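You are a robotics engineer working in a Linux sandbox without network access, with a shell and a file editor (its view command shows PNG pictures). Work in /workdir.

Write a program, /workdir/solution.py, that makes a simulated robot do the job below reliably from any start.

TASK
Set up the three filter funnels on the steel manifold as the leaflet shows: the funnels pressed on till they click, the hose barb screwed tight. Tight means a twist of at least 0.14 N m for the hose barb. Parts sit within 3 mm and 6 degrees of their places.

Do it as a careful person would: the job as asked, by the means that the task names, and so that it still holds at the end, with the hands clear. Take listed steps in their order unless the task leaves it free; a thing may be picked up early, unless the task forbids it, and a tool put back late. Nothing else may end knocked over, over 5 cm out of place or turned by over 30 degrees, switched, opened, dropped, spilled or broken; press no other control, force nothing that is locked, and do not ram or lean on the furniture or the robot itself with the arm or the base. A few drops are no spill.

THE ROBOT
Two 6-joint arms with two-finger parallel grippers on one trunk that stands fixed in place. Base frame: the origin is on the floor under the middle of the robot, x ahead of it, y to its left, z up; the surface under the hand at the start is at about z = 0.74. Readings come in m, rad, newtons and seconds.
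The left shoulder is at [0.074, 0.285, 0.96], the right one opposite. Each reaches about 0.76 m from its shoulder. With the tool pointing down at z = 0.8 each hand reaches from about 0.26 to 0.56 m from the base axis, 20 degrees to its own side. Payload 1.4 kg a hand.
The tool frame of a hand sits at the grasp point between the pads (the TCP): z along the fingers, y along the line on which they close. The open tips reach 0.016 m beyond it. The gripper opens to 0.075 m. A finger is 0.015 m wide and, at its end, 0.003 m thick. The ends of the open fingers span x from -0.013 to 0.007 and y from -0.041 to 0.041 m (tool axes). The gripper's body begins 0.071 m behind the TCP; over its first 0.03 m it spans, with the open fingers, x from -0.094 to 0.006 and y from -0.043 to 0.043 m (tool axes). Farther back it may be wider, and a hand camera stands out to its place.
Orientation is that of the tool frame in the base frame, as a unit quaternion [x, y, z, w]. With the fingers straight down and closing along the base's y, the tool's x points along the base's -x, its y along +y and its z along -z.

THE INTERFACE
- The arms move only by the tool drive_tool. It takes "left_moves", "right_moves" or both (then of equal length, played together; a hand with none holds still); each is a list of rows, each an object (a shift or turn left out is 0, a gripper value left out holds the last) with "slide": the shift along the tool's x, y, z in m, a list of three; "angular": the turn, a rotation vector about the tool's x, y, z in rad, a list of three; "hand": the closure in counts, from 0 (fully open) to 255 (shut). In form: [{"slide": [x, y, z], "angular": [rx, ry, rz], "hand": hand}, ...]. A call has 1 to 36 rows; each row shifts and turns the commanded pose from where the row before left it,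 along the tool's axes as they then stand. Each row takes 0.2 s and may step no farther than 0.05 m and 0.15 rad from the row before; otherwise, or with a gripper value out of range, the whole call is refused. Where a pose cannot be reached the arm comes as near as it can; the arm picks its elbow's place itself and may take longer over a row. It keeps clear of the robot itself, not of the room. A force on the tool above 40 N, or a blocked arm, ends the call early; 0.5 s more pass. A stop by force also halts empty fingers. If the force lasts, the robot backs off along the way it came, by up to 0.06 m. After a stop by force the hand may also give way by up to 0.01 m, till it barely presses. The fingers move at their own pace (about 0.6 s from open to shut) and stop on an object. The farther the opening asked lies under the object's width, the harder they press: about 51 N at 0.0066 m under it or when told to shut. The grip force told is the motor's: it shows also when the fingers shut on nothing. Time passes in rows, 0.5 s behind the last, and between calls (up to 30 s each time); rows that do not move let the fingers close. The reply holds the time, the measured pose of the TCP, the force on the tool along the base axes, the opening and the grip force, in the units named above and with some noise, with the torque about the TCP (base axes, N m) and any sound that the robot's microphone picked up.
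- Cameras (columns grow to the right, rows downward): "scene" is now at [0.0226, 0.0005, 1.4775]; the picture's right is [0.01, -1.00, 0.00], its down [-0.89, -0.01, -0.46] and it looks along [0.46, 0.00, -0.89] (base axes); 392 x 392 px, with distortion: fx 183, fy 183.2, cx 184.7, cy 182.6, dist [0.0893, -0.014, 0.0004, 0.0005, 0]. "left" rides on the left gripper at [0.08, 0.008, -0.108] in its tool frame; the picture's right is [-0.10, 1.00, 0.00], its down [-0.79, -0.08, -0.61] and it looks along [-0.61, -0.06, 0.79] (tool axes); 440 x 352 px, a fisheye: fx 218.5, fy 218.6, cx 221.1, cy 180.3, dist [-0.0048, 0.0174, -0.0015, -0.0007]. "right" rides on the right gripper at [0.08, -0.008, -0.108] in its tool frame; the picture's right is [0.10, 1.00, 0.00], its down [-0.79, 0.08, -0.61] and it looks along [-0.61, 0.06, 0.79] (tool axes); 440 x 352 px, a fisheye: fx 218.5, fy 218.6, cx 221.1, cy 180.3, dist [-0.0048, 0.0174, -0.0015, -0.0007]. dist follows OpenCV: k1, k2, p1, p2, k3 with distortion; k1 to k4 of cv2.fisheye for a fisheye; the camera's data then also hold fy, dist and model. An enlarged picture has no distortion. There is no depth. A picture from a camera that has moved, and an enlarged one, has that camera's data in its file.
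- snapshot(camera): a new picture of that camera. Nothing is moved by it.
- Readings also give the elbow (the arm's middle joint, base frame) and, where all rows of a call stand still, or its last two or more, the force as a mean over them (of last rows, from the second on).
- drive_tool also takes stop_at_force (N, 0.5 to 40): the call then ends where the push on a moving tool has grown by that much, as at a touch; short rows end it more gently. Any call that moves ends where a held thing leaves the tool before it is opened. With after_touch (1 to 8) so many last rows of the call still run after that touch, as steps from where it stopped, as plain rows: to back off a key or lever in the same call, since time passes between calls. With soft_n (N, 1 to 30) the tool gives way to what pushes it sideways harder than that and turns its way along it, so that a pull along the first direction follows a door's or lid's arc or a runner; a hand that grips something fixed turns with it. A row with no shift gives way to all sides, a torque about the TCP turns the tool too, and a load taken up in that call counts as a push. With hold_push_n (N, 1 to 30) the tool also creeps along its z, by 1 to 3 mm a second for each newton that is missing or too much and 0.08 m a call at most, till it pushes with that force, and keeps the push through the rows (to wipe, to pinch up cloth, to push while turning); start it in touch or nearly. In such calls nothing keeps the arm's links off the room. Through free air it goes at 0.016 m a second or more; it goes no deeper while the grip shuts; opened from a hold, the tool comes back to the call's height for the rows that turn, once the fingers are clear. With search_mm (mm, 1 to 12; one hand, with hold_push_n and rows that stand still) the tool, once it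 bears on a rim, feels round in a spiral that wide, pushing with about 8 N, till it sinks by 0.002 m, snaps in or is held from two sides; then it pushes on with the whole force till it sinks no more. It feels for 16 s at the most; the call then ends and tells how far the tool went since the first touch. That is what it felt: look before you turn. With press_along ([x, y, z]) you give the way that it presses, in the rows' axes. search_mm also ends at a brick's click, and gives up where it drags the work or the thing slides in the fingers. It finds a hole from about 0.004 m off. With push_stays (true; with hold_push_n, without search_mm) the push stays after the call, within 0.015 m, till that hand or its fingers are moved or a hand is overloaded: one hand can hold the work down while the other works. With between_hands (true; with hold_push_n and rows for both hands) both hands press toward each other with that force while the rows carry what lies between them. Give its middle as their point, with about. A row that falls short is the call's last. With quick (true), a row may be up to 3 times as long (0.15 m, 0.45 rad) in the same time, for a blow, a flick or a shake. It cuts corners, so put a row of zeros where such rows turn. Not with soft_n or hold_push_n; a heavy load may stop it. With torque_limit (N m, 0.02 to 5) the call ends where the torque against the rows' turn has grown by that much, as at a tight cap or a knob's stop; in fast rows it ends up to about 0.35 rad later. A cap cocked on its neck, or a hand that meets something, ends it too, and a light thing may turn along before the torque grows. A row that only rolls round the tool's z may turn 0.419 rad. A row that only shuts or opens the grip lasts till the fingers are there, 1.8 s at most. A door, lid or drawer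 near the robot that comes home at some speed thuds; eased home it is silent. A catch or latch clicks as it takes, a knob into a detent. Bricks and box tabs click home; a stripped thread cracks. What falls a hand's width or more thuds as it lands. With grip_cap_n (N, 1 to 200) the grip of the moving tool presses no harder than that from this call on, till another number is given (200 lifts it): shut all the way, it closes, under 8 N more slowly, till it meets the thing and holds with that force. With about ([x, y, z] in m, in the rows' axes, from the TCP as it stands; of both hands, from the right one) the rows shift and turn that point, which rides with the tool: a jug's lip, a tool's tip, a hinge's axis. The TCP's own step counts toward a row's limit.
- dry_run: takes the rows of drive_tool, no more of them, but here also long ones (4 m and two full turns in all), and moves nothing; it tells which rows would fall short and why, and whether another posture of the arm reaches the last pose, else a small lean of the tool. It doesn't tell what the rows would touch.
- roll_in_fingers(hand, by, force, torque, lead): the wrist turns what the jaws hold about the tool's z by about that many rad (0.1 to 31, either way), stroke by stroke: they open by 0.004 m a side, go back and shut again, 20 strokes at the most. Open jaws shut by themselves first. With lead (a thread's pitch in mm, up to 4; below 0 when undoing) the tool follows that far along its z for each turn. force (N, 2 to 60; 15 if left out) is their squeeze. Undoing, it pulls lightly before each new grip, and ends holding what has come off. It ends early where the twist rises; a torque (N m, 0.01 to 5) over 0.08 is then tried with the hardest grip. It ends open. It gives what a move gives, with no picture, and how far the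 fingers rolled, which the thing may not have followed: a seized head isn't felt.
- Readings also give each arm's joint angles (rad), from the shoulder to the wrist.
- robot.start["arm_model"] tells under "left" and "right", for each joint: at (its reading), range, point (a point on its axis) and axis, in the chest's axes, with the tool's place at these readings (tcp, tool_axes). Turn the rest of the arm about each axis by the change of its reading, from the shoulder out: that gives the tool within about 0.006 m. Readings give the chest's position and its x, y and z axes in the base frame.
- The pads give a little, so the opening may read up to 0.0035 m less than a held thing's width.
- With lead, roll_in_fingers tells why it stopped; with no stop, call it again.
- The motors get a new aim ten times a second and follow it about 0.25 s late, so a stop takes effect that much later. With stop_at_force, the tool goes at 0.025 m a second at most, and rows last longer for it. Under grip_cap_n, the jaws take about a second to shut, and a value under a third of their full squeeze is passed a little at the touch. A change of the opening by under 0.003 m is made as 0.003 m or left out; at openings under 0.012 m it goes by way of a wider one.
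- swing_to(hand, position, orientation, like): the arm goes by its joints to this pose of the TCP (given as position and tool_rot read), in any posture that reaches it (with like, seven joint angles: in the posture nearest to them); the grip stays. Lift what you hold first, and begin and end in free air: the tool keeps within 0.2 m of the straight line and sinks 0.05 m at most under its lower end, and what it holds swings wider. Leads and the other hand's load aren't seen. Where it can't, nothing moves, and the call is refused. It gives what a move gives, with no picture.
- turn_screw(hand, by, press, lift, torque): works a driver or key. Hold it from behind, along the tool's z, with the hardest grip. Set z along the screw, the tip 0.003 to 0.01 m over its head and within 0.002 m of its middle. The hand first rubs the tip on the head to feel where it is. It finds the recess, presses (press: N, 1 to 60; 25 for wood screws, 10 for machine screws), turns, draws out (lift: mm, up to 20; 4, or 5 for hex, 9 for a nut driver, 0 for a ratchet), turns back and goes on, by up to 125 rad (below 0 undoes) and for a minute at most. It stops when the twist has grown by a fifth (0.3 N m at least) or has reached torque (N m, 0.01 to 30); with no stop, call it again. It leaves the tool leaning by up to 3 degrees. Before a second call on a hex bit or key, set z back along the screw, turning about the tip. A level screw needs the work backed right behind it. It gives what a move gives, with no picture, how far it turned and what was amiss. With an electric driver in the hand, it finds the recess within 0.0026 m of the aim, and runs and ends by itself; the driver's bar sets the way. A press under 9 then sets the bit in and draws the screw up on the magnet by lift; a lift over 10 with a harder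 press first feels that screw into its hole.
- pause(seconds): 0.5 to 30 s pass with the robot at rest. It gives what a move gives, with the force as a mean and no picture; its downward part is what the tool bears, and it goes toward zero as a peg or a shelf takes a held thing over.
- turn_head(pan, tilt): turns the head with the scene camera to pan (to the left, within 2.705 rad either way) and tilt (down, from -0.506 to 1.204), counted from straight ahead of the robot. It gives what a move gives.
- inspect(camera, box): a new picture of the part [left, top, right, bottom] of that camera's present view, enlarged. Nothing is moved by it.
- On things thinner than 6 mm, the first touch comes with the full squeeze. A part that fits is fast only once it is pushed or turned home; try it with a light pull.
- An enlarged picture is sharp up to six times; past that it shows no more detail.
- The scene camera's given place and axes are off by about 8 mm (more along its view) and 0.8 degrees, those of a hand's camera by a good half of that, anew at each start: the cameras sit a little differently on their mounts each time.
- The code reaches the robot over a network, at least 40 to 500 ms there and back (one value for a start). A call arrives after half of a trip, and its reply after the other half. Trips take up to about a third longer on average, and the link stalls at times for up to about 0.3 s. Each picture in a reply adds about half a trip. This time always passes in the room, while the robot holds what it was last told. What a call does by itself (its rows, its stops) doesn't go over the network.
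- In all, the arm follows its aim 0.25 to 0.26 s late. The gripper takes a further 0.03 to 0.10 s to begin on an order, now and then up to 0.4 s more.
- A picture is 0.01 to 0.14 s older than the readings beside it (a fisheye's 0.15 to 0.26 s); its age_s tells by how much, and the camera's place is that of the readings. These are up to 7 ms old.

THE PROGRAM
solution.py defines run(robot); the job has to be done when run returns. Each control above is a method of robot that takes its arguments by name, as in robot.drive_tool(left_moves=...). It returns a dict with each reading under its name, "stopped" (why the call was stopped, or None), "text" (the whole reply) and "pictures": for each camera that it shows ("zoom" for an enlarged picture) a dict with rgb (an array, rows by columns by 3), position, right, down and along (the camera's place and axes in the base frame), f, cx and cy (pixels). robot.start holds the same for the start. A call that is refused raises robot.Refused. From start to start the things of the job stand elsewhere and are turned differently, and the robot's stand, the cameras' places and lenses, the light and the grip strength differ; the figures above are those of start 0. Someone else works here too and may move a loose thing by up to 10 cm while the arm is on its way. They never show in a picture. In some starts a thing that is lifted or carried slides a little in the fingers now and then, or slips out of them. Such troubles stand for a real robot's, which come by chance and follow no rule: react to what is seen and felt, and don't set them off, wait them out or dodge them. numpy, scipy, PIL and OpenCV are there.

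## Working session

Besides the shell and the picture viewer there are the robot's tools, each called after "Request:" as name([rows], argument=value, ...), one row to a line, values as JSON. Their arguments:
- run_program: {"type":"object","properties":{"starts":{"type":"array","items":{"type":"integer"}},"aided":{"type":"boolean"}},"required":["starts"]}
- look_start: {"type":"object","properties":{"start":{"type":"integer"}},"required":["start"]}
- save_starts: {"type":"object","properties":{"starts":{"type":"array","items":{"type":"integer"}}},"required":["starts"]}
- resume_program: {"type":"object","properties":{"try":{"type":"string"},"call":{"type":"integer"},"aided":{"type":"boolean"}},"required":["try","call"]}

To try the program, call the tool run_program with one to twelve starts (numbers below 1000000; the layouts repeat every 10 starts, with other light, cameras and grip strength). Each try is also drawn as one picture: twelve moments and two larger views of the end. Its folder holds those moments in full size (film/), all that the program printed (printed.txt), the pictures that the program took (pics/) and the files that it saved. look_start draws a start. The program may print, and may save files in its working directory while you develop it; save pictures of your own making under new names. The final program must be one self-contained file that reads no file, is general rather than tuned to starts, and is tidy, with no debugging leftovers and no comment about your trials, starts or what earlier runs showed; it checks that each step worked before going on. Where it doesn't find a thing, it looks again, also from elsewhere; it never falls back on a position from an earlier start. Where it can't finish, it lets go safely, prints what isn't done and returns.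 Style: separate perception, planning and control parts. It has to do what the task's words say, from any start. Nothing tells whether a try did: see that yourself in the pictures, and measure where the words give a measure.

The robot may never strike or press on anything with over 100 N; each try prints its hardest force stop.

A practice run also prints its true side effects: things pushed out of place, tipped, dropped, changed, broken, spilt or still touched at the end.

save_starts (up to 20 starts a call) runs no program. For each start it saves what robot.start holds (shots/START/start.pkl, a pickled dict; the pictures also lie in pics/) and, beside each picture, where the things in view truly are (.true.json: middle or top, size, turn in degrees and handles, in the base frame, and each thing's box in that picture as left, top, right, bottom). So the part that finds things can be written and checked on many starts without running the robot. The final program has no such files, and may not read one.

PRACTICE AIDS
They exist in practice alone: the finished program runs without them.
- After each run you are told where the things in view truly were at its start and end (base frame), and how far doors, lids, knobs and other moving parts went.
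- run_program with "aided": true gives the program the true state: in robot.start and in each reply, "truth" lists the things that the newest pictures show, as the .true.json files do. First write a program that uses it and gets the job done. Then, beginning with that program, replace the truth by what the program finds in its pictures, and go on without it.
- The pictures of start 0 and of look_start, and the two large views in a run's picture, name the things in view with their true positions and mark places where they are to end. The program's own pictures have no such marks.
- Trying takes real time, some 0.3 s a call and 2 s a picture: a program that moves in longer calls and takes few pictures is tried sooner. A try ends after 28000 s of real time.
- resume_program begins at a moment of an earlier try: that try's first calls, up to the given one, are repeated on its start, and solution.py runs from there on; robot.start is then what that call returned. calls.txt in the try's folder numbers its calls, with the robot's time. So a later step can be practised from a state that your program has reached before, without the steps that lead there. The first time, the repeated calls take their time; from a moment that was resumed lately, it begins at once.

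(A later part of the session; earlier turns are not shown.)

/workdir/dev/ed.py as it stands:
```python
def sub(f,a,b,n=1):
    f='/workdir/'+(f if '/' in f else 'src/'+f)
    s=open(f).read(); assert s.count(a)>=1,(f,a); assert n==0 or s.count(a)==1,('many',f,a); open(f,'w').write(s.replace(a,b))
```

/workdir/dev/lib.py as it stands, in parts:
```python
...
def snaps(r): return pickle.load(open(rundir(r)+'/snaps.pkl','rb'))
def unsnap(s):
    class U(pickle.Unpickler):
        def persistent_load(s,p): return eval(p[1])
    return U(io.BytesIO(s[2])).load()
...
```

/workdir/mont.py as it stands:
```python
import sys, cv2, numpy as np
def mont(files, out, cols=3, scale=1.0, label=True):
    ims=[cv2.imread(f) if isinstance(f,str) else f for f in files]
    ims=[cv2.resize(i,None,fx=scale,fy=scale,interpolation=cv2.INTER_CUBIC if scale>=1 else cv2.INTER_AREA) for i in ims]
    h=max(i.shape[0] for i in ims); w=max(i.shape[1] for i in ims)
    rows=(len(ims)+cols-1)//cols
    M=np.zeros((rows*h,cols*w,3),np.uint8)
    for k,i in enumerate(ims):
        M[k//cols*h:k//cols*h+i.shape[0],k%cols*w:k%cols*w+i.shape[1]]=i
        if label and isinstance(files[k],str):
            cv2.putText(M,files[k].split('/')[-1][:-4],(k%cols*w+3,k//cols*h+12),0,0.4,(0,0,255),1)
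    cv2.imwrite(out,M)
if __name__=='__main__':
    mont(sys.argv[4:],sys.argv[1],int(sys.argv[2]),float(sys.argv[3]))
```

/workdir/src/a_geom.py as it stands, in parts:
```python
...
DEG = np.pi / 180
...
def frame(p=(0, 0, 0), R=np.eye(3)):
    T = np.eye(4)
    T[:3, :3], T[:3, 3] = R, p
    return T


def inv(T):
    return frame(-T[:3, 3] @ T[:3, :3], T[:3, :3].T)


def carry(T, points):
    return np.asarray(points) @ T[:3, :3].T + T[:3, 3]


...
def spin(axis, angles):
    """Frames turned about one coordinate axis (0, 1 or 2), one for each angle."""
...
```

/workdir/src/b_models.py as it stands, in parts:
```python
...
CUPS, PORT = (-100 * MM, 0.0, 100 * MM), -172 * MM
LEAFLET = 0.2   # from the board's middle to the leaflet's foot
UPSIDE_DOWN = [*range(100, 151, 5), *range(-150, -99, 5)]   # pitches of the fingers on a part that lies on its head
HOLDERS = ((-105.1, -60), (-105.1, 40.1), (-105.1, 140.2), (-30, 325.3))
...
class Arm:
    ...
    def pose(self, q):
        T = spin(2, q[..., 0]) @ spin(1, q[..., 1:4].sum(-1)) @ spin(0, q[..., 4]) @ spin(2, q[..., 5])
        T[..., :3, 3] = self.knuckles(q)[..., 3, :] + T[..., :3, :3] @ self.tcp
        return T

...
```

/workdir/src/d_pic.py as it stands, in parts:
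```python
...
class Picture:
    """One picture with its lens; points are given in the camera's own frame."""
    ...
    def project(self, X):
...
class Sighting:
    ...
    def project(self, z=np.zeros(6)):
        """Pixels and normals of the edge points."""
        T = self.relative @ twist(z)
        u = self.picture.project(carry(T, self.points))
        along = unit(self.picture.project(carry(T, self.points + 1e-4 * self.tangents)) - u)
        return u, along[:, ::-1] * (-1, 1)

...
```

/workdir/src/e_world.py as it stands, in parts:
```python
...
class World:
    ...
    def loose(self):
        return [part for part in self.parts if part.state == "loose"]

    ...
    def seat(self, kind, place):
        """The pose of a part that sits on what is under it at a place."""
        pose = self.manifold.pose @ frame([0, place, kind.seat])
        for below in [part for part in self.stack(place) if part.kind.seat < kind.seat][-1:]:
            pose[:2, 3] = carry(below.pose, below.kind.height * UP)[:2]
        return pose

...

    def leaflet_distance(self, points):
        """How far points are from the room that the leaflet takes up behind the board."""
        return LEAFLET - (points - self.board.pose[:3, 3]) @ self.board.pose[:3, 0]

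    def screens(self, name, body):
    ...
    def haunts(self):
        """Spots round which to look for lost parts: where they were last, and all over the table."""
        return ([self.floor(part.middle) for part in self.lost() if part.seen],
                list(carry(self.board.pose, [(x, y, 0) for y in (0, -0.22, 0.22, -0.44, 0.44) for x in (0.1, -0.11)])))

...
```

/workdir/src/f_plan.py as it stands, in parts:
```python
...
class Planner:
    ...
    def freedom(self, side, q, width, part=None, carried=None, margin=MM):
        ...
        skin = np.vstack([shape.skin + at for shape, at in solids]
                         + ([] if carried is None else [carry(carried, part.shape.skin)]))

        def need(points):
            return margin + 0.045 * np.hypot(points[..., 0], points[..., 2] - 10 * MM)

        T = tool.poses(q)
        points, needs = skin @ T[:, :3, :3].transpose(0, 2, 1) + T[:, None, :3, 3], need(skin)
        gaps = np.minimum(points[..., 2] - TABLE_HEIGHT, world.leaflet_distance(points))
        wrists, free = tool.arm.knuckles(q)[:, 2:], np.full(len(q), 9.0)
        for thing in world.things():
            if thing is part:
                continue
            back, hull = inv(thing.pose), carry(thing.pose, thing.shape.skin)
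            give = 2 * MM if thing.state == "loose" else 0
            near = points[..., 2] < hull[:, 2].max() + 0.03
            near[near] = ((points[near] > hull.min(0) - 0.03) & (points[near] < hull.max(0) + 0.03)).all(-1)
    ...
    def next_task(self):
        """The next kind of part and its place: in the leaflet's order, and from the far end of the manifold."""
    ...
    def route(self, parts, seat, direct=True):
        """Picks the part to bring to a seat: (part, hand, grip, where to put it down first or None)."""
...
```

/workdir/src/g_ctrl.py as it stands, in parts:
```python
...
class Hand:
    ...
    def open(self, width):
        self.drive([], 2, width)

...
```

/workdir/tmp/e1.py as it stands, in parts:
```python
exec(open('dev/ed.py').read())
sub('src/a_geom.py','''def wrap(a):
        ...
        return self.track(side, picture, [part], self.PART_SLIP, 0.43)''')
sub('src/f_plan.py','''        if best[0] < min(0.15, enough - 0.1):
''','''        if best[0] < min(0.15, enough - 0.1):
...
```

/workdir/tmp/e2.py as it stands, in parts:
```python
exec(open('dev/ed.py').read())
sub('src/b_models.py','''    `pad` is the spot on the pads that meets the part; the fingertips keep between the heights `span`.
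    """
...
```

```bash
cd /workdir && cat src/g_ctrl.py src/h_job.py
```

```text
# ----------------------------------------------------------------------------
# Control
# ----------------------------------------------------------------------------
class Hand:
    """Drives one arm. Its joints are soft and stick, so they stay somewhat behind their aim."""

    ROWS, ROW_SHIFT, ROW_TURN = 36, 0.045, 0.14
    FRICTION = np.array([4, 5.5, 7, 6.5, 8, 8]) * 1e-3   # how far a moving joint trails its aim
    SHAKE = np.outer([2.8, -2.4, 2, -1.6, 1.3, -1, 0.7, -0.4, 0], FRICTION * (1, 1, 1, -1, 1, 1))

    def __init__(self, robot, world, side):
        self.robot, self.side, self.tool = robot, side, world.tools[side]
        self.arm, self.aim, self.adrift = self.tool.arm, self.tool.q, False
        self.part, self.grip, self.reply, self.heard, self.calibrated = None, None, robot.start, "", False
        sign = SIDES[side]
        self.aside = self.arm.joints(frame([0.16, 0.56 * sign, 0.97]) @ spin(2, 69 * DEG * sign) @ spin(1, np.pi))

    def drive(self, aims, rest=0, opening=None, **options):
        """Sends joint aims, one a row, and then rests for some rows."""
        aims = np.vstack([self.aim, *aims])
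        poses = self.arm.pose(aims)
        steps = [untwist(inv(a) @ b) for a, b in zip(poses, poses[1:])] + [np.zeros(6)] * rest
        rows = [{"slide": step[:3].tolist(), "angular": step[3:].tolist()} for step in steps]
        if opening is not None:
            rows[0]["hand"] = int(round(255 * (1 - min(opening / FULL_OPENING, 1))))
        for first in range(0, len(rows), self.ROWS):
            reply = self.reply = self.robot.drive_tool(**{self.side + "_moves": rows[first:first + self.ROWS]}, **options)
            self.tool.follow(self.arm.joints(told_pose(reply, self.side)))
            self.tool.width = reply[self.side + "_width"]
            self.heard += str(reply.get("heard", ""))
            for reason in [reply["stopped"]] + [line for line in reply["text"].splitlines() if "out of reach" in line]:
                if reason:
                    self.aim, self.adrift = self.tool.q, True
                    raise Stuck(f"the {self.side} arm stopped short: {reason}")
        self.aim = aims[-1]

    def glide(self, start, end, pace=1.0):
        """Aims from one posture to another that begin and end gently."""
        poses = self.arm.pose(np.linspace(start, end, 9))
        steps = np.array([untwist(inv(a) @ b) for a, b in zip(poses, poses[1:])])
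        rows = 8 * max(norm(steps[:, :3], axis=1).max() / self.ROW_SHIFT, norm(steps[:, 3:], axis=1).max() / self.ROW_TURN)
        shares = np.cumsum([0.5] + [1] * int(rows / pace + 0.2) + [0.4])
        return list(start + np.outer(shares / shares[-1], end - start))

    def move(self, corners, pace=1.0, rest=1, **options):
        """Aims at one posture after another in free air."""
        aims = [self.aim]
        for corner in corners:
            if abs(corner - aims[-1]).max() > 0.025 or corner is corners[-1]:
                aims += self.glide(aims[-1], self.arm.within(corner), pace)
        self.drive(aims[1:], rest, **options)

    def lean(self, q, force=0.0):
        """The aim at which the hand, in posture q, bears its part and presses it straight down."""
        if self.part is None:
            return q
        return q + self.tool.lean(q, force - self.part.kind.weight, (self.tool.poses(q) @ self.part.local)[:3, 3])

    def settle(self, pose, pace=0.25, **options):
        """Goes to a pose close by and shakes the joints free. Returns by how much they still miss it."""
        goal = self.arm.within(self.tool.joints(pose))
        aim = self.lean(goal)
        self.drive(self.glide(self.aim, aim, pace) + list(aim + self.SHAKE), 1, **options)
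        return self.tool.q - goal

    def hover(self, pose, **options):
        """Settles in free air. What the joints then still miss is learnt as an error of the aim."""
        for _ in range(3):
            miss = self.settle(pose, **options)
            self.aim = self.aim + 0.4 * np.clip(miss, -2 * self.FRICTION, 2 * self.FRICTION)
            if norm((self.tool.pose - pose)[:3, 3]) < 2 * MM:
                break

    def realign(self):
        """Learns the aim anew in free air, after a stop has shifted it."""
        aim = self.arm.within(self.tool.joints(shifted(self.tool.pose, 0.03 * UP)), 0.2)
        self.drive(self.glide(self.aim, aim) + list(aim + self.SHAKE), 2)
        self.aim, self.adrift = self.lean(self.tool.q), False

    def press(self, force):
        """Presses the part straight down from where it is, giving way to all sides. A hard press is a short one."""
        q = self.tool.q
        stiffness = 25 / self.arm.lag(q, self.lean(q, 25))
        peak, lasting = (self.lean(q, min(force, lag * stiffness)) for lag in (Arm.MOST_LAG, Arm.MOST_LASTING_LAG))
        self.drive(self.glide(self.aim, peak, 0.5) + [peak] * 2 + self.glide(peak, lasting))

    def trace(self, poses, force=0.0):
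        """Aims that take the hand through some poses that lie close together."""
        aims = [self.lean(q, force) for q in self.arm.within(self.tool.joints(poses))]
        return self.glide(self.aim, aims[0]) + aims[1:]

    def rub(self, pose, radius):
        """Rubs the part lightly on a rim, in a spiral that closes in on a pose, so that it finds the hole."""
        spiral = [shifted(pose, radius * np.sqrt(1 - k / 26) * heading(k * 50 * DEG)) for k in range(27)]
        self.drive(self.trace(np.array(spiral), 1.5), 1)

    def shut(self, force):
        self.drive([], 2, 0, grip_cap_n=force)

    def open(self, width):
        self.drive([], 2, width)

    def spans(self, grip):
        """Whether the fingers are as far apart as in a grip; the pads give a little."""
        return abs(self.tool.width + MM - grip.width) < 3.5 * MM

    def torque(self):
        """The torque on the hand about the upright through the part that it holds."""
        lever = (self.tool.pose - self.part.pose)[:3, 3]
        return (self.reply[self.side + "_moment"] + np.cross(lever, self.reply[self.side + "_ft_force"]))[2]

    def parked(self):
        return abs(self.aside - self.tool.q).max() < 0.1

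    def clicked(self):
        return "snap" in self.heard or "click" in self.heard


class Skills:
    """The single moves of the job. Each checks its outcome and raises Stuck if that is wrong."""

    GRIP_FORCE, SCREWING_FORCE = 30, 45
    TIGHT = 0.18   # N m beyond the joints' friction, with a reserve over the 0.14 that is asked for

    def __init__(self, robot):
        self.world = world = World(robot.start)
        self.eyes, self.planner = Eyes(robot, world), Planner(world)
        self.hands = {side: Hand(robot, world, side) for side in SIDES}

    def travel(self, hand, pose, opening=None):
        """Takes a hand to a pose in free air, with the other one out of the way. Tells whether its view fits."""
        for other in self.hands.values():
            if other is not hand:
                self.park(other)
        hand.move(self.way_to(hand, hand.tool.joints(pose), opening), opening=opening)
        return self.eyes.glance(hand.side)

    def way_to(self, hand, posture, opening=None):
        if hand.adrift:
            hand.realign()
        if self.world.board.state == "lost":
            return [posture]
        return self.planner.path(hand.side, hand.arm.within(posture), max(hand.tool.width, opening or 0), hand.part)

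    def arrive(self, hand, pose, opening=None):
        self.travel(hand, pose, opening)
        if self.world.manifold.state == "lost":
            raise Stuck("the manifold is no longer where it was")

    def park(self, hand):
        if not hand.parked():
            hand.move(self.way_to(hand, hand.aside), rest=0)

    def calibrate(self, hand):
        """Learns where a hand truly is from views of its fingers and of the board."""
        sign, views, fingers = SIDES[hand.side], 0, False
        for x, y, z, yaw, pitch in ((-0.08, 0.2, 0.2, -25, 10), (-0.02, 0.06, 0.17, -70, -15), (-0.03, 0.12, 0.17, 30, 0)):
            spot = np.minimum(carry(self.world.board.pose, [x, y * sign, z]), [0.44, 1, 1])
            pose = frame(spot) @ spin(2, yaw * sign * DEG) @ spin(1, np.pi + pitch * DEG)
            views += self.travel(hand, pose, FULL_OPENING)
            if not fingers:
                picture = self.eyes.shoot(hand.side, carry(hand.tool.pose, [0.05 * EY, -0.05 * EY]))
                fingers = self.eyes.track(hand.side, picture, [hand.tool])
        if views < 2 or not fingers:
            raise Stuck(f"the {hand.side} camera doesn't show the board and the fingers")
        hand.calibrated = True

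    def pick(self, hand, part, grip):
        """Looks at a loose part from close by, takes it and lifts it."""
        side, planner = hand.side, self.planner
        pose, opening = planner.hold(side, part, part.pose, grip.local, grip.width)
        self.arrive(hand, planner.standoff(side, pose, FULL_OPENING, part), FULL_OPENING)
        expected = part.pose
        if not self.eyes.examine(side, part):
            raise Stuck(f"the {part.kind.name} is no longer where it was")
        if not part.near(expected, 0.015, 15 * DEG):
            raise Stuck(f"the {part.kind.name} lies otherwise than it seemed")
        pose = min(part.pose @ spin(2, np.arange(360) * DEG) @ inv(grip.local), key=lambda T: norm((T - pose)[:3, :3]))
        hand.hover(pose, opening=opening)
        if norm((hand.tool.pose - pose)[:3, 3]) > 5 * MM:
            raise Stuck(f"something is in the way of the fingers at the {part.kind.name}")
        self.grasp(hand, part, grip, self.GRIP_FORCE)
        self.lift(hand)

    def lift(self, hand):
        hand.move([hand.tool.joints(shifted(hand.tool.pose, 0.035 * UP))], 0.5, rest=0)

    def grasp(self, hand, part, grip, force):
        """Shuts the fingers on a part, which comes to lie midway between them."""
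        hand.shut(force)
        if not hand.spans(grip):
            raise Stuck(f"the fingers didn't close on the {part.kind.name}")
        local = inv(hand.tool.pose) @ part.pose
        local = turned(local, swing(local[:3, 2], local[:3, 2] * (1, 0, 1)), np.zeros(3))
        local[1, 3] = 0
        local[:3, :3] = rot(swing(grip.local[:3, 2], local[:3, 2])) @ grip.local[:3, :3]
        part.put(hand.tool.pose @ local, doubt(1.5, 2), hand.tool)
        part.state, hand.part, hand.grip = "held", part, grip

    def release(self, hand, opening, part=None):
        """Lets go of the part between the fingers and backs away from it."""
        if hand.part:
            part.put(part.pose, doubt(1, 1.5))
            part.state, hand.part = "loose", None
        hand.open(opening)
        hand.move([hand.tool.joints(self.planner.standoff(hand.side, hand.tool.pose, opening, part))], 0.4)

    def put_down(self, hand, stage):
        """Sets the held part down on the board."""
        part = hand.part
        pose, opening = self.planner.hold(hand.side, part, stage, hand.grip.local, hand.grip.width)
        stage = pose @ hand.grip.local
        self.travel(hand, shifted(pose, 0.03 * UP))
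        self.eyes.watch(hand.side, part)
        lowest = [carry(T, part.shape.skin)[:, 2].min() for T in (stage, pose @ part.local)]
        hand.settle(shifted(pose, (lowest[0] - lowest[1]) * UP), 0.15)
        self.release(hand, opening, part)

    def insert(self, hand, place):
        """Brings the held part into its seat, as far as it goes without force. Returns the opening for letting go."""
        world, side, part, grip, kind = self.world, hand.side, hand.part, hand.grip, hand.part.kind
        seat = world.seat(kind, place)
        pose, opening = self.planner.hold(side, part, seat, grip.local, grip.width, kind.push)
        if kind is BARB:
            pose = self.planner.stroke(side, part, seat, grip.local)[0]
        turn = inv(seat) @ pose @ grip.local

        def above(height):
            return shifted(world.seat(kind, place) @ turn, height * UP) @ inv(part.local)

        def watch():
            if not self.eyes.watch(side, part, place):
                raise Stuck(f"the {kind.name} doesn't show in the fingers")
            if self.planner.freedom(side, hand.tool.joints(above(3.5 * MM))[None], grip.width, part)[0] < 0:
                raise Stuck(f"the {kind.name} has slid too far in the fingers")

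        def entered():
            return self.height(part, place) < kind.depth - 2 * MM

        self.arrive(hand, above(0.038))
        watch()
        for radius in (4 * MM, 5.5 * MM, 7 * MM):
            hand.hover(above(kind.depth + 5 * MM))
            watch()
            hand.settle(above(kind.depth - 4.5 * MM), 0.1)
            if not entered():
                hand.rub(above(kind.depth - MM), radius)
            if entered():
                if kind is not BARB:
                    hand.settle(above(0), 0.1)
                if kind is BARB or self.height(part, place) < 4.5 * MM:
                    return opening
        raise Stuck(f"the {kind.name} doesn't go into its seat")

    def height(self, part, place):
        return (part.pose - self.world.seat(part.kind, place))[2, 3]

    def mount(self, hand, place):
        """Puts the held part in its seat, presses it home, lets go and checks how it sits."""
        world, part, kind = self.world, hand.part, hand.part.kind
        hand.heard = ""
        opening = self.insert(hand, place)
        try:
            self.press_home(hand, place)
        finally:
            if kind is FUNNEL and hand.clicked():
                hand.part = None
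                world.set_seated(part, place)
        if kind is FUNNEL and hand.part:
            raise Stuck("the funnel didn't click")
        self.release(hand, opening, part)
        if kind is not FUNNEL:
            if not (self.eyes.watch(hand.side, part, place) and world.sits(part, place)):
                raise Stuck(f"the {kind.name} doesn't sit right")
            world.set_seated(part, place)

    def press_home(self, hand, place):
        """Presses the held part ever harder until it is down or, if it is a funnel, has clicked; then eases off."""
        part, kind = hand.part, hand.part.kind
        for force in np.arange(3, kind.push + 8, 3.5):
            if hand.clicked() if kind is FUNNEL else self.height(part, place) < 1.5 * MM or force > kind.push:
                break
            hand.press(force)
        for _ in range(int(force / 7)):
            hand.press(0)
        self.world.manifold.loosen(doubt((0.1, 0.1, 0), (0, 0, 0.03)) * force)

    def screw(self, hand, part, grip):
        """Turns the barb, which stands in its port, stroke by stroke until it is tight."""
        world, side, opening = self.world, hand.side, self.planner.STROKE_OPENING
        seat = world.seat(BARB, PORT)
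        first, sweep = self.planner.stroke(side, part, seat, grip.local)
        turn, turns = inv(seat) @ first @ grip.local, -np.linspace(0, sweep, 2 + int(sweep / 0.12))
        gap, idle, hard, drift = self.height(part, PORT), [0.04], 0, np.zeros(3)

        def axis():
            return shifted(world.seat(BARB, PORT) @ turn, gap * UP)

        def arc(local):
            """Tool poses round the barb, bent toward where it drew the hand in the strokes before."""
            return shifted(axis() @ spin(2, turns) @ inv(local), np.linspace(0 * drift, drift, len(turns)))

        if hand.part is None:
            self.arrive(hand, self.planner.standoff(side, axis() @ inv(grip.local), opening, part), opening)
        for turned_by in np.arange(0, 5 * 2 * np.pi, max(sweep, 0.6)):
            if hand.part is None:
                hand.hover(axis() @ inv(grip.local))
                seen, gap = self.eyes.watch(side, part, PORT), self.height(part, PORT)
                if gap > 4 * MM and (not seen or turned_by > 2 * 2 * np.pi):
                    part.state = "loose"
                    raise Stuck("the thread doesn't take the hose barb")
                self.grasp(hand, part, grip, self.SCREWING_FORCE)
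            try:
                aims, home = hand.trace(arc(part.local), 2), gap < MM or turned_by > 3.2 * 2 * np.pi
                for some in np.array_split(aims, len(aims) // 2 if home else 1):
                    if hard < 2:
                        hand.drive(some, 1)
                        hard += home and hand.torque() > np.median(idle) + self.TIGHT
                        idle += [] if home else [hand.torque()]
                hand.press(0)
                drift += 0.6 * (level((part.pose - axis())[:3, 3]) - drift)
            finally:
                part.put(axis(), doubt((0.3, 0.3, 0.7), 0.4), world.manifold)
                part.state, hand.part = "seated", None
                world.manifold.loosen(doubt((0.4, 0.4, 0), (0, 0, 0.1)))
            if hard == 2:
                return self.release(hand, opening, part)
            hand.open(opening)
            hand.drive(hand.trace(arc(grip.local)[::-1]))
        raise Stuck("the hose barb doesn't get tight")


class Job(Skills):
    """Works through the leaflet, and gets over what goes wrong on the way."""

    PATIENCE = 12   # tries without a new part in its place

    def __init__(self, robot):
        super().__init__(robot)
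        self.troubles = (Stuck, robot.Refused, np.linalg.LinAlgError)
        self.tight, self.fumbles = False, 0

    def do(self):
        """Tells whether the job got done."""
        tries, most = 0, 0
        while tries < self.PATIENCE:
            try:
                if self.step():
                    return True
            except self.troubles as trouble:
                print(f"Trying again: {trouble}.")
                self.attempt(self.recover)
            seated = sum(part.state == "seated" for part in self.world.parts)
            tries, most = (0, seated) if seated > most else (tries + 1, most)
        return False

    def attempt(self, action, *args):
        try:
            action(*args)
        except self.troubles as trouble:
            print(f"Going on, though {trouble}.")

    def step(self):
        """Does the next thing that is due. Tells whether all is done."""
        world, planner = self.world, self.planner
        if "lost" in (world.board.state, world.manifold.state):
            self.survey()
        for hand in self.hands.values():
            if not hand.calibrated:
                self.calibrate(hand)
        task = planner.next_task()
        if task:
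            self.advance(*task)
        elif not self.tight:
            barb = world.stack(PORT)[0]
            _, side, grip, _ = planner.route([barb], world.seat(BARB, PORT))
            self.screw(self.hands[side], barb, grip)
            self.tight = True
        else:
            self.audit()
            return True
        return False

    def advance(self, kind, place):
        """Takes a part of this kind to a place, or a stage on the way there."""
        world, planner = self.world, self.planner
        hand, stage = next((hand for hand in self.hands.values() if hand.part), None), None
        if hand is None:
            self.search(kind)
            early = planner.early_fetch() if kind is BASE else None
            if early:
                early.fetches += 1
                part, side, grip, stage = planner.route([early], world.seat(early.kind, np.median(early.kind.places)), False)
            else:
                parts, seat = [part for part in world.loose() if part.kind is kind], world.seat(kind, place)
                parts = [part for part in parts if norm(part.pose[:3, 3] - seat[:3, 3]) < 0.04] or parts
                part, side, grip, stage = planner.route(parts, seat)
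            hand, self.fumbles = self.hands[side], 0
            self.pick(hand, part, grip)
        elif self.fumbles > 1 or hand.part.kind is not kind:
            stage = planner.refuge(hand.side, hand.part, hand.grip.width)
        if stage is not None:
            self.put_down(hand, stage)
        elif kind is BARB:
            self.tight = False
            self.insert(hand, place)
            hand.press(3)
            self.screw(hand, hand.part, hand.grip)
            self.tight = True
        else:
            self.mount(hand, place)

    def survey(self):
        for hand in self.hands.values():
            self.park(hand)
        self.eyes.survey()
        if "lost" in (self.world.board.state, self.world.manifold.state):
            raise Stuck("the manifold wasn't found")

    def search(self, kind):
        """Looks for the lost parts of a kind with the head camera, and then with those on the hands."""
        world = self.world

        def missing():
            return any(part.kind is kind for part in world.lost())

        if missing():
            self.survey()
        for spot in sum(world.haunts(), []):
            view = missing() and self.planner.viewpoint(spot)
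            if view:
                self.arrive(self.hands[view[0]], view[1], FULL_OPENING)
                world.find_parts(view[0], [(self.eyes.shoot(view[0]), spot)], 0.125)
        if not any(part.kind is kind for part in world.loose()):
            raise Stuck(f"a {kind.name} wasn't found")

    def recover(self):
        """Gets the hands clear after a trouble, and notes a part that has left the fingers."""
        self.fumbles += 1
        for hand in [hand for hand in self.hands.values() if not hand.parked()]:
            self.planner.snags[hand.side].append(hand.tool.q)
            if hand.part:
                hand.drive([], 2)
                if hand.spans(hand.grip):
                    self.lift(hand)
                    continue
                hand.part.put(hand.part.pose, doubt(1, 1))
                hand.part.state, hand.part = "lost", None
            self.release(hand, min(max(hand.tool.width + 0.008, 0.03), FULL_OPENING))

    def audit(self):
        """Looks at the top of each stack once more: with the head camera and, in doubt, from close by."""
        world = self.world
        for place in CUPS:
            lid = world.stack(place)[-1]
            for hand in self.hands.values():
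                self.park(hand)
            sits = self.eyes.watch("scene", lid, place) and world.sits(lid, place)
            view = not sits and self.planner.viewpoint(lid.middle)
            if view:
                world.set_seated(lid, place)
                self.arrive(self.hands[view[0]], view[1], FULL_OPENING)
                sits = self.eyes.watch(view[0], lid, place) and world.sits(lid, place)
            if not sits:
                lid.state = "loose"
                raise Stuck("a lid has come off its funnel")

    def let_go(self, hand):
        """Puts down what a hand still holds: on a free spot or, failing that, right under it."""
        try:
            self.put_down(hand, self.planner.refuge(hand.side, hand.part, hand.grip.width))
        except self.troubles:
            self.recover()
        if hand.part:
            self.attempt(hand.move, [self.planner.lowest(hand.side, hand.part)], 0.3)
            self.release(hand, min(hand.grip.width + 0.01, FULL_OPENING), hand.part)

    def finish(self, done):
        """Empties the hands, takes them away and tells how far the job has got."""
        for hand in self.hands.values():
            if hand.part:
                self.attempt(self.let_go, hand)
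        for hand in 2 * list(self.hands.values()):
            self.attempt(self.park, hand)
        left = [part.kind.name + " in its place" for part in self.world.parts if part.state != "seated"]
        left += ["hose barb screwed tight"] * (not self.tight) + ["last check of the lids"] * (not done)
        print(f"Not done: {', '.join(left)}." if left else "The three funnels are set up and the hose barb is tight.")


def run(robot):
    job = Job(robot)
    job.finish(job.do())
```

```bash
cd /workdir && ls; ls shots/0 shots/0/pics; python3 -c "
import json
d=json.load(open('shots/0/pics/000_scene.true.json'))
print(type(d))
for t in (d if isinstance(d,list) else d.get('things',d)):
    print(t if not isinstance(t,str) else (t,d[t]))
" | cut -c1-260; cat dev/lib.py | head -80
```

```text
build.py
dev
mont.py
pics
runs
shots
solution.py
src
start0
tmp
shots/0:
pics
start.pkl

shots/0/pics:
000_left.json
000_left.png
000_left.true.json
000_right.json
000_right.png
000_right.true.json
000_scene.json
000_scene.png
000_scene.true.json
<class 'dict'>
{'name': 'filter base', 'centre': [0.492, -0.213, 0.769], 'size': [0.054, 0.054, 0.043], 'yaw': -90.0, 'tilt': 0, 'foot_top_z': [0.748, 0.791], 'box': [226, 160, 239, 171]}
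{'name': 'filter support', 'centre': [0.253, 0.174, 0.75], 'size': [0.04, 0.04, 0.019], 'yaw': -9.0, 'tilt': 0, 'foot_top_z': [0.74, 0.759], 'box': [136, 212, 147, 223]}
{'name': 'funnel lid', 'centre': [0.541, 0.265, 0.76], 'size': [0.057, 0.057, 0.025], 'yaw': 136.0, 'tilt': 0, 'foot_top_z': [0.748, 0.773], 'box': [124, 155, 137, 164]}
{'name': 'filter base', 'centre': [0.368, -0.216, 0.769], 'size': [0.054, 0.054, 0.043], 'yaw': 66.0, 'tilt': 0, 'foot_top_z': [0.748, 0.791], 'box': [230, 184, 243, 196]}
{'name': 'filter support', 'centre': [0.325, -0.066, 0.757], 'size': [0.04, 0.04, 0.019], 'yaw': -177.0, 'tilt': 0, 'foot_top_z': [0.748, 0.767], 'box': [196, 196, 205, 206]}
{'name': 'funnel lid', 'centre': [0.285, 0.355, 0.76], 'size': [0.057, 0.057, 0.025], 'yaw': 65.0, 'tilt': 0, 'foot_top_z': [0.748, 0.773], 'box': [90, 203, 105, 217]}
{'name': 'filter base', 'centre': [0.264, -0.25, 0.769], 'size': [0.054, 0.054, 0.043], 'yaw': 64.0, 'tilt': 0, 'foot_top_z': [0.748, 0.791], 'box': [241, 208, 256, 222]}
{'name': 'filter support', 'centre': [0.37, 0.18, 0.757], 'size': [0.04, 0.04, 0.019], 'yaw': 91.0, 'tilt': 0, 'foot_top_z': [0.748, 0.767], 'box': [139, 186, 149, 195]}
{'name': 'funnel lid', 'centre': [0.381, 0.274, 0.76], 'size': [0.057, 0.057, 0.025], 'yaw': 131.0, 'tilt': 0, 'foot_top_z': [0.748, 0.773], 'box': [115, 183, 129, 195]}
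{'name': 'filter funnel', 'centre': [0.415, -0.376, 0.768], 'size': [0.056, 0.056, 0.07], 'yaw': 171.0, 'tilt': 91, 'foot_top_z': [0.739, 0.796], 'box': [265, 172, 279, 192]}
{'name': 'filter funnel', 'centre': [0.504, -0.411, 0.768], 'size': [0.056, 0.056, 0.07], 'yaw': -106.0, 'tilt': 91, 'foot_top_z': [0.739, 0.796], 'box': [265, 157, 287, 172]}
{'name': 'filter funnel', 'centre': [0.284, -0.365, 0.773], 'size': [0.056, 0.056, 0.07], 'yaw': -85.0, 'tilt': 100, 'foot_top_z': [0.739, 0.807], 'box': [264, 203, 291, 218]}
{'name': 'hose barb', 'centre': [0.465, 0.462, 0.753], 'size': [0.026, 0.026, 0.048], 'yaw': -106.0, 'tilt': 90, 'foot_top_z': [0.737, 0.768]}
{'name': 'blue work board', 'centre': [0.427, 0.03, 0.75], 'size': [0.76, 0.33, 0.021], 'yaw': -90.0, 'tilt': 0, 'foot_top_z': [0.74, 0.761], 'box': [86, 151, 271, 219]}
{'name': 'steel manifold', 'centre': [0.477, 0.03, 0.778], 'size': [0.35, 0.11, 0.06], 'yaw': -90.0, 'tilt': 0, 'foot_top_z': [0.748, 0.808], 'box': [140, 159, 218, 182]}
import glob, pickle, sys, time
sys.path.insert(0,'/workdir')
from mont import mont
for f in sorted(glob.glob('/workdir/src/*.py')):
    exec(compile(open(f).read(), f, 'exec'))
np.set_printoptions(suppress=True, precision=2, linewidth=200)
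def draw(picture, sightings, zs=None, im=None, colour=(0,0,255), scale=2):
    if im is None: im = cv2.resize(picture.rgb[..., ::-1], None, fx=scale, fy=scale, interpolation=cv2.INTER_CUBIC)
    for k, s in enumerate(sightings):
        if not len(s.points): continue
        u, n = s.project(np.zeros(6) if zs is None else zs[k])
        for p in (u + .5) * scale - .5:
            cv2.circle(im, (int(p[0]*16), int(p[1]*16)), 14, colour, -1, cv2.LINE_AA, 4)
    return im
def overlay(w, name, picture, scale=2, extra=()):
    return draw(picture, [w.sight(name, picture, t) for t in w.things() + list(extra)], scale=scale)
def DEBUG(*a): pass
def surveyed(n):
    d=pickle.load(open(f'/workdir/runs/007_start{n}/log.pkl','rb')); st=d['log'][0]
    w=World(st); P=[Picture(p) for p in d['pics']]
    for side,sg in SIDES.items():
        w.tools[side].follow(w.tools[side].arm.joints(frame([0.16,0.56*sg,0.97])@spin(2,69*sg*DEG)@spin(1,np.pi)))
    w.find_fixtures('scene',P[6])
    spots=[carry(w.board.pose,[x,y,0]) for x in (-0.11,0.1) for y in (-0.45,-0.23,-0.01,0.21,0.43)]
    for p in P[7:]:
        f=w.fit('scene',p,[w.manifold,w.board])
        if f: w.accept(f)
    w.find_parts('scene',list(zip(P[7:],spots)),0.125)
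    return w

import io
def rundir(r): return glob.glob('/workdir/runs/%s*'%r)[0]
def snaps(r): return pickle.load(open(rundir(r)+'/snaps.pkl','rb'))
def unsnap(s):
    class U(pickle.Unpickler):
        def persistent_load(s,p): return eval(p[1])
    return U(io.BytesIO(s[2])).load()
def pics(r): return pickle.load(open(rundir(r)+'/log.pkl','rb'))
def topic(d): return Picture(dict(d,rgb=cv2.imdecode(d["rgb"],1),position=[0,0,0],right=EX,down=EY,along=UP))
```

View /workdir/shots/0/pics/000_scene.png

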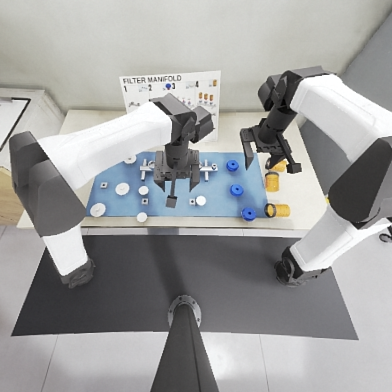

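```bash
cd /workdir && cat > tmp/lf.py <<'E'
exec(open('dev/lib.py').read())
from scipy.optimize import least_squares
st=pickle.load(open('shots/0/start.pkl','rb'))
p=Picture(st['pictures']['scene'])
def proj(X): return p.project(carry(inv(p.told),X))
obs=np.array([(119.5,76.5),(221,70.5),(217,141)])
def res(v):
    x,y,w,h,lean,yaw=v
    T=frame([x,y,0.74])@spin(2,yaw)@spin(1,lean)
    return np.append((proj(carry(T,[(0,w/2,h),(0,-w/2,h),(0,-w/2,0)]))-obs).ravel(),(w-0.42)*30)
r=least_squares(res,[0.65,0.08,0.42,0.3,0.2,0]); print(r.x, r.fun, r.x[4:]/DEG)
ims=[]
for n in (0,3,5):
    d=pickle.load(open(f'/workdir/runs/007_start{n}/log.pkl','rb'))
    ims.append(cv2.resize(d['pics'][6]['rgb'][30:230,70:320,::-1],None,fx=2.6,fy=2.6,interpolation=cv2.INTER_CUBIC))
cv2.imwrite('tmp/a.png',np.hstack(ims))
E
OMP_NUM_THREADS=1 python3 tmp/lf.py
```

```text
[0.63 0.05 0.42 0.3  0.53 0.11] [-0.02 -0.02 -0.01  0.02  0.04 -0.01 -0.13] [30.33  6.04]
```

View /workdir/tmp/a.png

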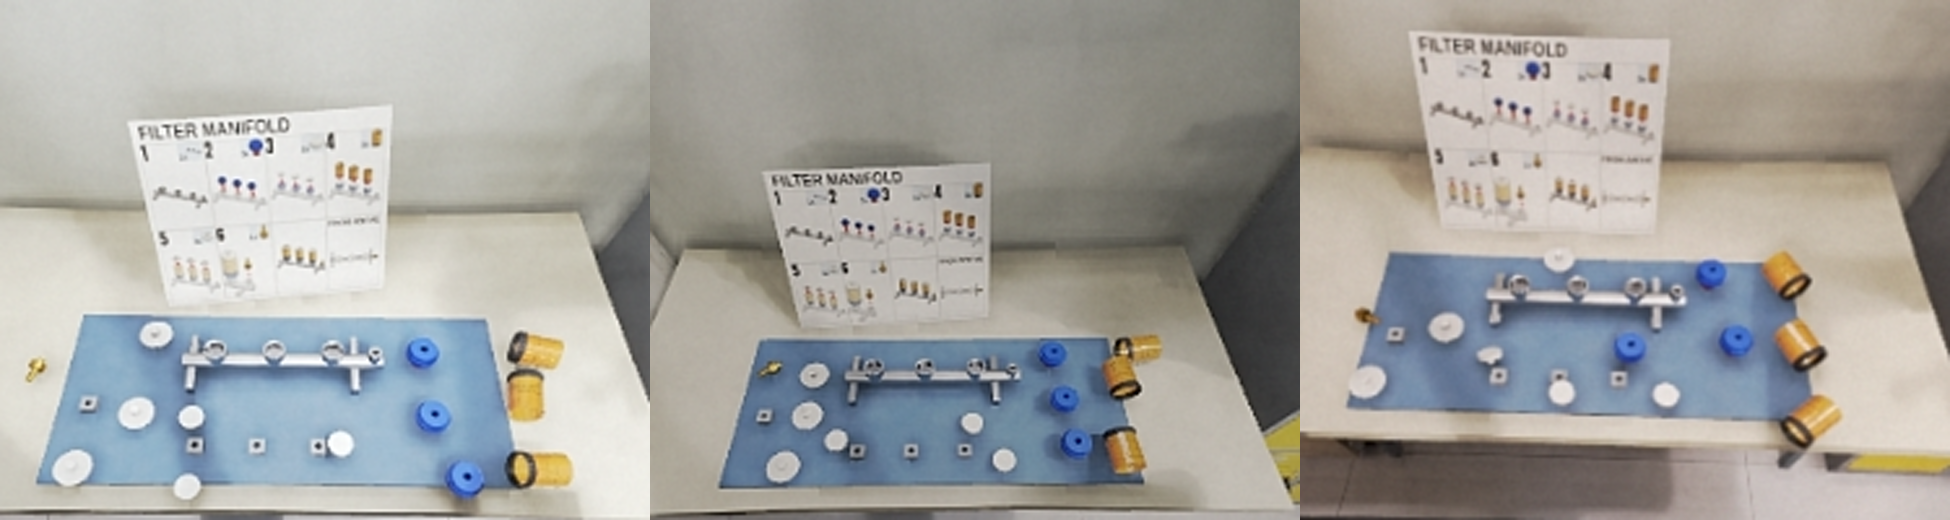

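```bash
cd /workdir && cp -r src tmp/src_before_leaflet && cat > tmp/e.py <<'E'
exec(open('dev/ed.py').read())
sub('src/b_models.py','''LEAFLET = 0.2   # from the board's middle to the leaflet's foot
''','''LEAFLET_FOOT, LEAFLET_SIDE, WALL = 0.19, 0.33, 0.42   # counted from the board's middle
LEAFLET_LEAN = 25 * DEG
''')
sub('src/e_world.py','''    def leaflet_distance(self, points):
        """How far points are from the room that the leaflet takes up behind the board."""
        return LEAFLET - (points - self.board.pose[:3, 3]) @ self.board.pose[:3, 0]
''','''    def backdrop_distance(self, points):
        """How far points are from the wall and from the room that the leaflet takes up behind the board."""
        x, y, z = np.moveaxis(carry(inv(self.board.pose), points), -1, 0)
        before = (LEAFLET_FOOT - x) * np.cos(LEAFLET_LEAN) + z * np.sin(LEAFLET_LEAN)
        return np.minimum(np.maximum(before, abs(y) - LEAFLET_SIDE), WALL - x)
''')
sub('src/f_plan.py','world.leaflet_distance(points)','world.backdrop_distance(points)')
sub('src/e_world.py','for x in (0.1, -0.11)','for x in (0.12, -0.1)')
E
cat dev/ed.py; python3 tmp/e.py; cat dev/t4.py; cat dev/log.py; tail -n 12 runs/030_start32/printed.txt | cut -c1-200
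```

```text
def sub(f,a,b,n=1):
    f='/workdir/'+(f if '/' in f else 'src/'+f)
    s=open(f).read(); assert s.count(a)>=1,(f,a); assert n==0 or s.count(a)==1,('many',f,a); open(f,'w').write(s.replace(a,b))
exec(open('/workdir/dev/lib.py').read())
for n in sys.argv[1:]:
    w=surveyed(n); pl=Planner(w); out=''; t0=time.time()
    for p in w.parts:
        if p.kind in (LID,SUPPORT) and p.pose[2,2]<.9: p.put(w.rest_poses(p.kind,0,p.middle,1)[0],doubt(1,1))
    while pl.next_task():
        kind,y=pl.next_task(); seat=w.seat(kind,y); parts=[p for p in w.parts if p.kind is kind and p.state=='loose']
        if len(parts)==len(kind.places): out+='| '+kind.name[-6:]+' '
        for k in range(4):
            try: part,side,grip,stage=pl.route(parts,seat)
            except Stuck as e: out+='STUCK '; part=parts[0]; break
            out+='%s%d%s'%(side[0],round(grip.pitch/DEG),' ' if stage is None else '>%d>'%round(angle(stage[:3,2],UP)/DEG))
            if stage is None: break
            part.put(stage,doubt(1,1))
        part.put(seat,doubt(1,1),w.manifold); part.state='seated'
    print(n,'t%.0f'%(time.time()-t0),out,flush=True)
import pickle, functools
np.set_printoptions(suppress=True, precision=1, linewidth=200, floatmode='fixed')
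PICS=[]; JOB=[]
def nm(w,t): return t.kind.name if getattr(t,'kind',0) else 'manifold' if t is w.manifold else 'board' if t is w.board else 'tool'
def state(w,name):
    return dict(cam=w.cameras[name].pose,things=[(nm(w,t),t.state,t.pose) for t in w.things()],tools={k:(t.pose,t.width) for k,t in w.tools.items()})
def wrapm(cls,name,before=None,after=None):
    f=getattr(cls,name)
    def g(*a,**k):
        if before: before(*a,**k)
        r=f(*a,**k)
        if after: after(r,*a,**k)
        return r
    setattr(cls,name,g)
def _shot(pic,s,name,*a,**k):
    PICS.append(dict(tag=name,name=name,rgb=cv2.imencode('.png',pic.rgb)[1],f=pic.f[0],fy=pic.f[1],cx=pic.centre[0],cy=pic.centre[1],model=pic.model,dist=pic.dist,**state(s.world,name))); pic.n=len(PICS)-1
    print('\n   pic',pic.n,name,end=' ')
wrapm(Eyes,'shoot',after=_shot)
def _fit(f,w,name,pic,bodies):
    if f:
        f.tag=(name,pic,bodies)
        if bodies[0].__dict__.get('state')!='lost':
            if pic.model=='fisheye' and len(bodies)==1:
                if f.quality<.62 and f.share>.6: print('| REVIEW',nm(w,bodies[0])[-4:],'q%.2f sh%.2f'%(f.quality,f.share),end=' ')
                return
            print('|',nm(w,bodies[0])[-4:] if len(bodies)==1 else 'all','q%.2f s%.0f'%(f.quality,f.surprise),end=' ')
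            if len(bodies)==1 and getattr(bodies[0],'kind',0): print('t%.2f'%w.tint(name,pic,bodies[0],bodies[0].pose@twist(f.z)),end=' ')
            if len(bodies)==1 and (norm(f.z[:3])>.001 or norm(f.z[3:5])>DEG): print(f.z[:3]*1e3,f.z[3:5]/DEG,end=' ')
wrapm(World,'fit',after=_fit)
def _acc(r,w,f): PICS[f.tag[1].n].update(state(w,f.tag[0])); w.last=f
wrapm(World,'accept',after=_acc)
def _conf(r,w,name,pic,part,*a,**k):
    if r: PICS[pic.n].update(state(w,name))
    if r or name!='scene': print('\n      confirm',pic.n,part.kind.name,r,*(['q%.2f s%.0f t%.2f'%(w.last.quality,w.last.surprise,w.tint(name,pic,part,part.pose)),part.middle*1e3,'tilt %.0f'%(angle(part.pose[:3,2],UP)/DEG)] if r else []),end=' ')
wrapm(World,'confirm',after=_conf)
def report(tag):
    def f(r,h,*a,**k):
        r=h.reply; w=JOB[0].world; s=''
        if h.part:
            p=h.part; seat=min((w.seat(p.kind,y) for y in p.kind.places),key=lambda T:norm((T-p.pose)[:3,3]))
            if norm((seat-p.pose)[:2,3])<.03: s='off %s tilt %s'%((p.pose-seat)[:3,3]*1e3,p.pose[:2,2]/DEG)
        if tag=='settle': s+=' err %s'%((h.tool.pose-a[0])[:3,3]*1e3)
        else: s+=' %s'%(a[0] if np.isscalar(a[0]) else '')
        print('\n   ',tag,s,'F',np.array(r.get(h.side+'_mean force',r[h.side+'_ft_force'])),'w%.1f'%(h.tool.width*1e3),np.round((h.aim-h.tool.q)*1e3).astype(int),end=' ')
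    return f
for n in ('settle','press','shut','rub'): wrapm(Hand,n,after=report(n))
def _drv(r,h,*a,**k):
    if 'heard' in h.reply: print('HEARD',h.reply['heard'],end=' ')
wrapm(Hand,'drive',after=_drv)
wrapm(Job,'__init__',after=lambda r,s,robot:JOB.append(s))
wrapm(Skills,'pick',before=lambda s,h,part,grip:print('\nPICK',part.kind.name,h.side,'pitch %.0f'%(grip.pitch/DEG)+'S'*grip.spare+' from%.0f'%(angle(part.pose[:3,2],UP)/DEG),part.middle*1e3,'t',max(x.reply['time'] for x in s.hands.values()),end=' '))
wrapm(Skills,'put_down',before=lambda s,h,T:print('\nPUT',T[:3,3]*1e3,'tilt %.0f'%(angle(T[:3,2],UP)/DEG),end=' '))
wrapm(Skills,'insert',before=lambda s,h,y:print('\nINSERT',y,end=' '))
wrapm(World,'sits',after=lambda r,w,p,y:print('\n    SITS',r,(p.middle-carry(w.seat(p.kind,y),p.shape.middle))*1e3,p.pose[:2,2]/DEG,end=' '))
wrapm(Hand,'torque',after=lambda r,h:print('M %.2f'%r,end=' '))
class Cap(Exception): pass
_drive=Hand.drive
def _drive2(h,aims,*a,**k):
    a0=h.aim
    try: return _drive(h,aims,*a,**k)
    except Stuck:
        print('\n  STOP',np.round(1e3*np.vstack([a0,*aims,h.tool.q])[[0,1,-2,-1]]).astype(int).tolist(),len(aims),a,k,h.reply[h.side+'_ft_force'],h.reply.get('heard','')); raise
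Hand.drive=_drive2
MISS=[]
def _miss(s,kind):
    if any(p.kind is kind for p in s.world.lost()): MISS.append(1)
    else: MISS.clear()
    if len(MISS)>2 and s.fumbles>1: raise Cap()
wrapm(Job,'search',before=_miss)
def _cap(r,h,*a,**k):
    if h.reply['time']>CAP[0]: raise Cap()
CAP=[2000]
wrapm(Hand,'drive',after=_cap)
wrapm(Eyes,'watch',after=lambda r,s,side,p,y=None:y is None or print('h %.1f'%((p.pose-s.world.seat(p.kind,y))[2,3]*1e3),end=' '))
import io
SNAPS=[]
def snap(tag):
    job=JOB[0]; names={id(v):('g',k) for k,v in globals().items() if isinstance(v,(Kind,Shape)) or isinstance(v,type) and v.__module__==Job.__module__}
    for k in ('BASE','SUPPORT','FUNNEL','LID','BARB'):
        names[id(globals()[k].shape)]=('g',k+'.shape')
        for i,g in enumerate(globals()[k].grips): names[id(g)]=('g',k+'.grips[%d]'%i)
    names[id(job.eyes.robot)]=('g','None'); names[id(job.troubles)]=('g','None')
    for h in job.hands.values(): names[id(h.reply)]=('g','None')
    for l in job.world.lenses.values(): names[id(l.rgb)]=('g','None')
    if hasattr(job.world,'last'): names[id(job.world.last)]=('g','None')
    class Pk(pickle.Pickler):
        def persistent_id(s,o): return names.get(id(o))
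    b=io.BytesIO(); Pk(b).dump(job); SNAPS.append((tag,len(PICS),b.getvalue())); print(' <snap %d>'%(len(SNAPS)-1),end=' ')
wrapm(Job,'recover',before=lambda s:snap('recover'))
wrapm(Job,'step',before=lambda s:snap('step'))
def logged(f):
    def g(robot):
        try: f(robot)
        except Cap: print('Not done: dev time cap')
        finally: pickle.dump(PICS,open('log.pkl','wb')); pickle.dump(SNAPS,open('snaps.pkl','wb')); print('\n'+' '*1900+'.')
    return g

run=logged(run)
 <snap 11>  <snap 12> Trying again: no way was found to bring a filter base to its place.
 <snap 13>  <snap 14> Trying again: no way was found to bring a filter base to its place.
 <snap 15>  <snap 16> Trying again: no way was found to bring a filter base to its place.
 <snap 17>  <snap 18> Trying again: no way was found to bring a filter base to its place.
 <snap 19>  <snap 20> Trying again: no way was found to bring a filter base to its place.
 <snap 21>  <snap 22> Trying again: no way was found to bring a filter base to its place.
 <snap 23>  <snap 24> Trying again: no way was found to bring a filter base to its place.
 <snap 25>  <snap 26> Trying again: no way was found to bring a filter base to its place.
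 <snap 27>  <snap 28> Trying again: no way was found to bring a filter base to its place.
 <snap 29> Not done: filter base in its place, filter support in its place, filter support in its place, filter support in its place, filter funnel in its place, filter funnel in its place, filter fun

                                                                                                                                                                                                        
```

```bash
cd /workdir && cat > tmp/t.py <<'E'
exec(open('dev/lib.py').read())
job=unsnap(snaps('030_start32')[12]); w=job.world; pl=job.planner
kind,y=pl.next_task()
parts=[p for p in w.loose() if p.kind is kind]
for p in parts: print(carry(inv(w.board.pose),p.middle)*1e3, p.pose[:3,2])
t=time.time()
try:
    part,side,grip,stage=pl.route(parts,w.seat(kind,y)); print(side,grip.pitch/DEG,grip.spare,stage is not None,time.time()-t)
except Stuck as e: print(e)
E
export OMP_NUM_THREADS=1; python3 tmp/t.py; (timeout 500 python3 dev/t4.py 0 1 2 3 4 > tmp/o1 &  timeout 500 python3 dev/t4.py 5 6 7 8 9 > tmp/o2; wait); cat tmp/o1 tmp/o2
```

```text
[178.29 -97.65  19.59] [-0.24 -0.   -0.97]
right 220.0 True True 125.7129282951355
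Still running in the background as job /tmp/bash_jobs.1000/d3073ce82a6e (pid 1992).
```

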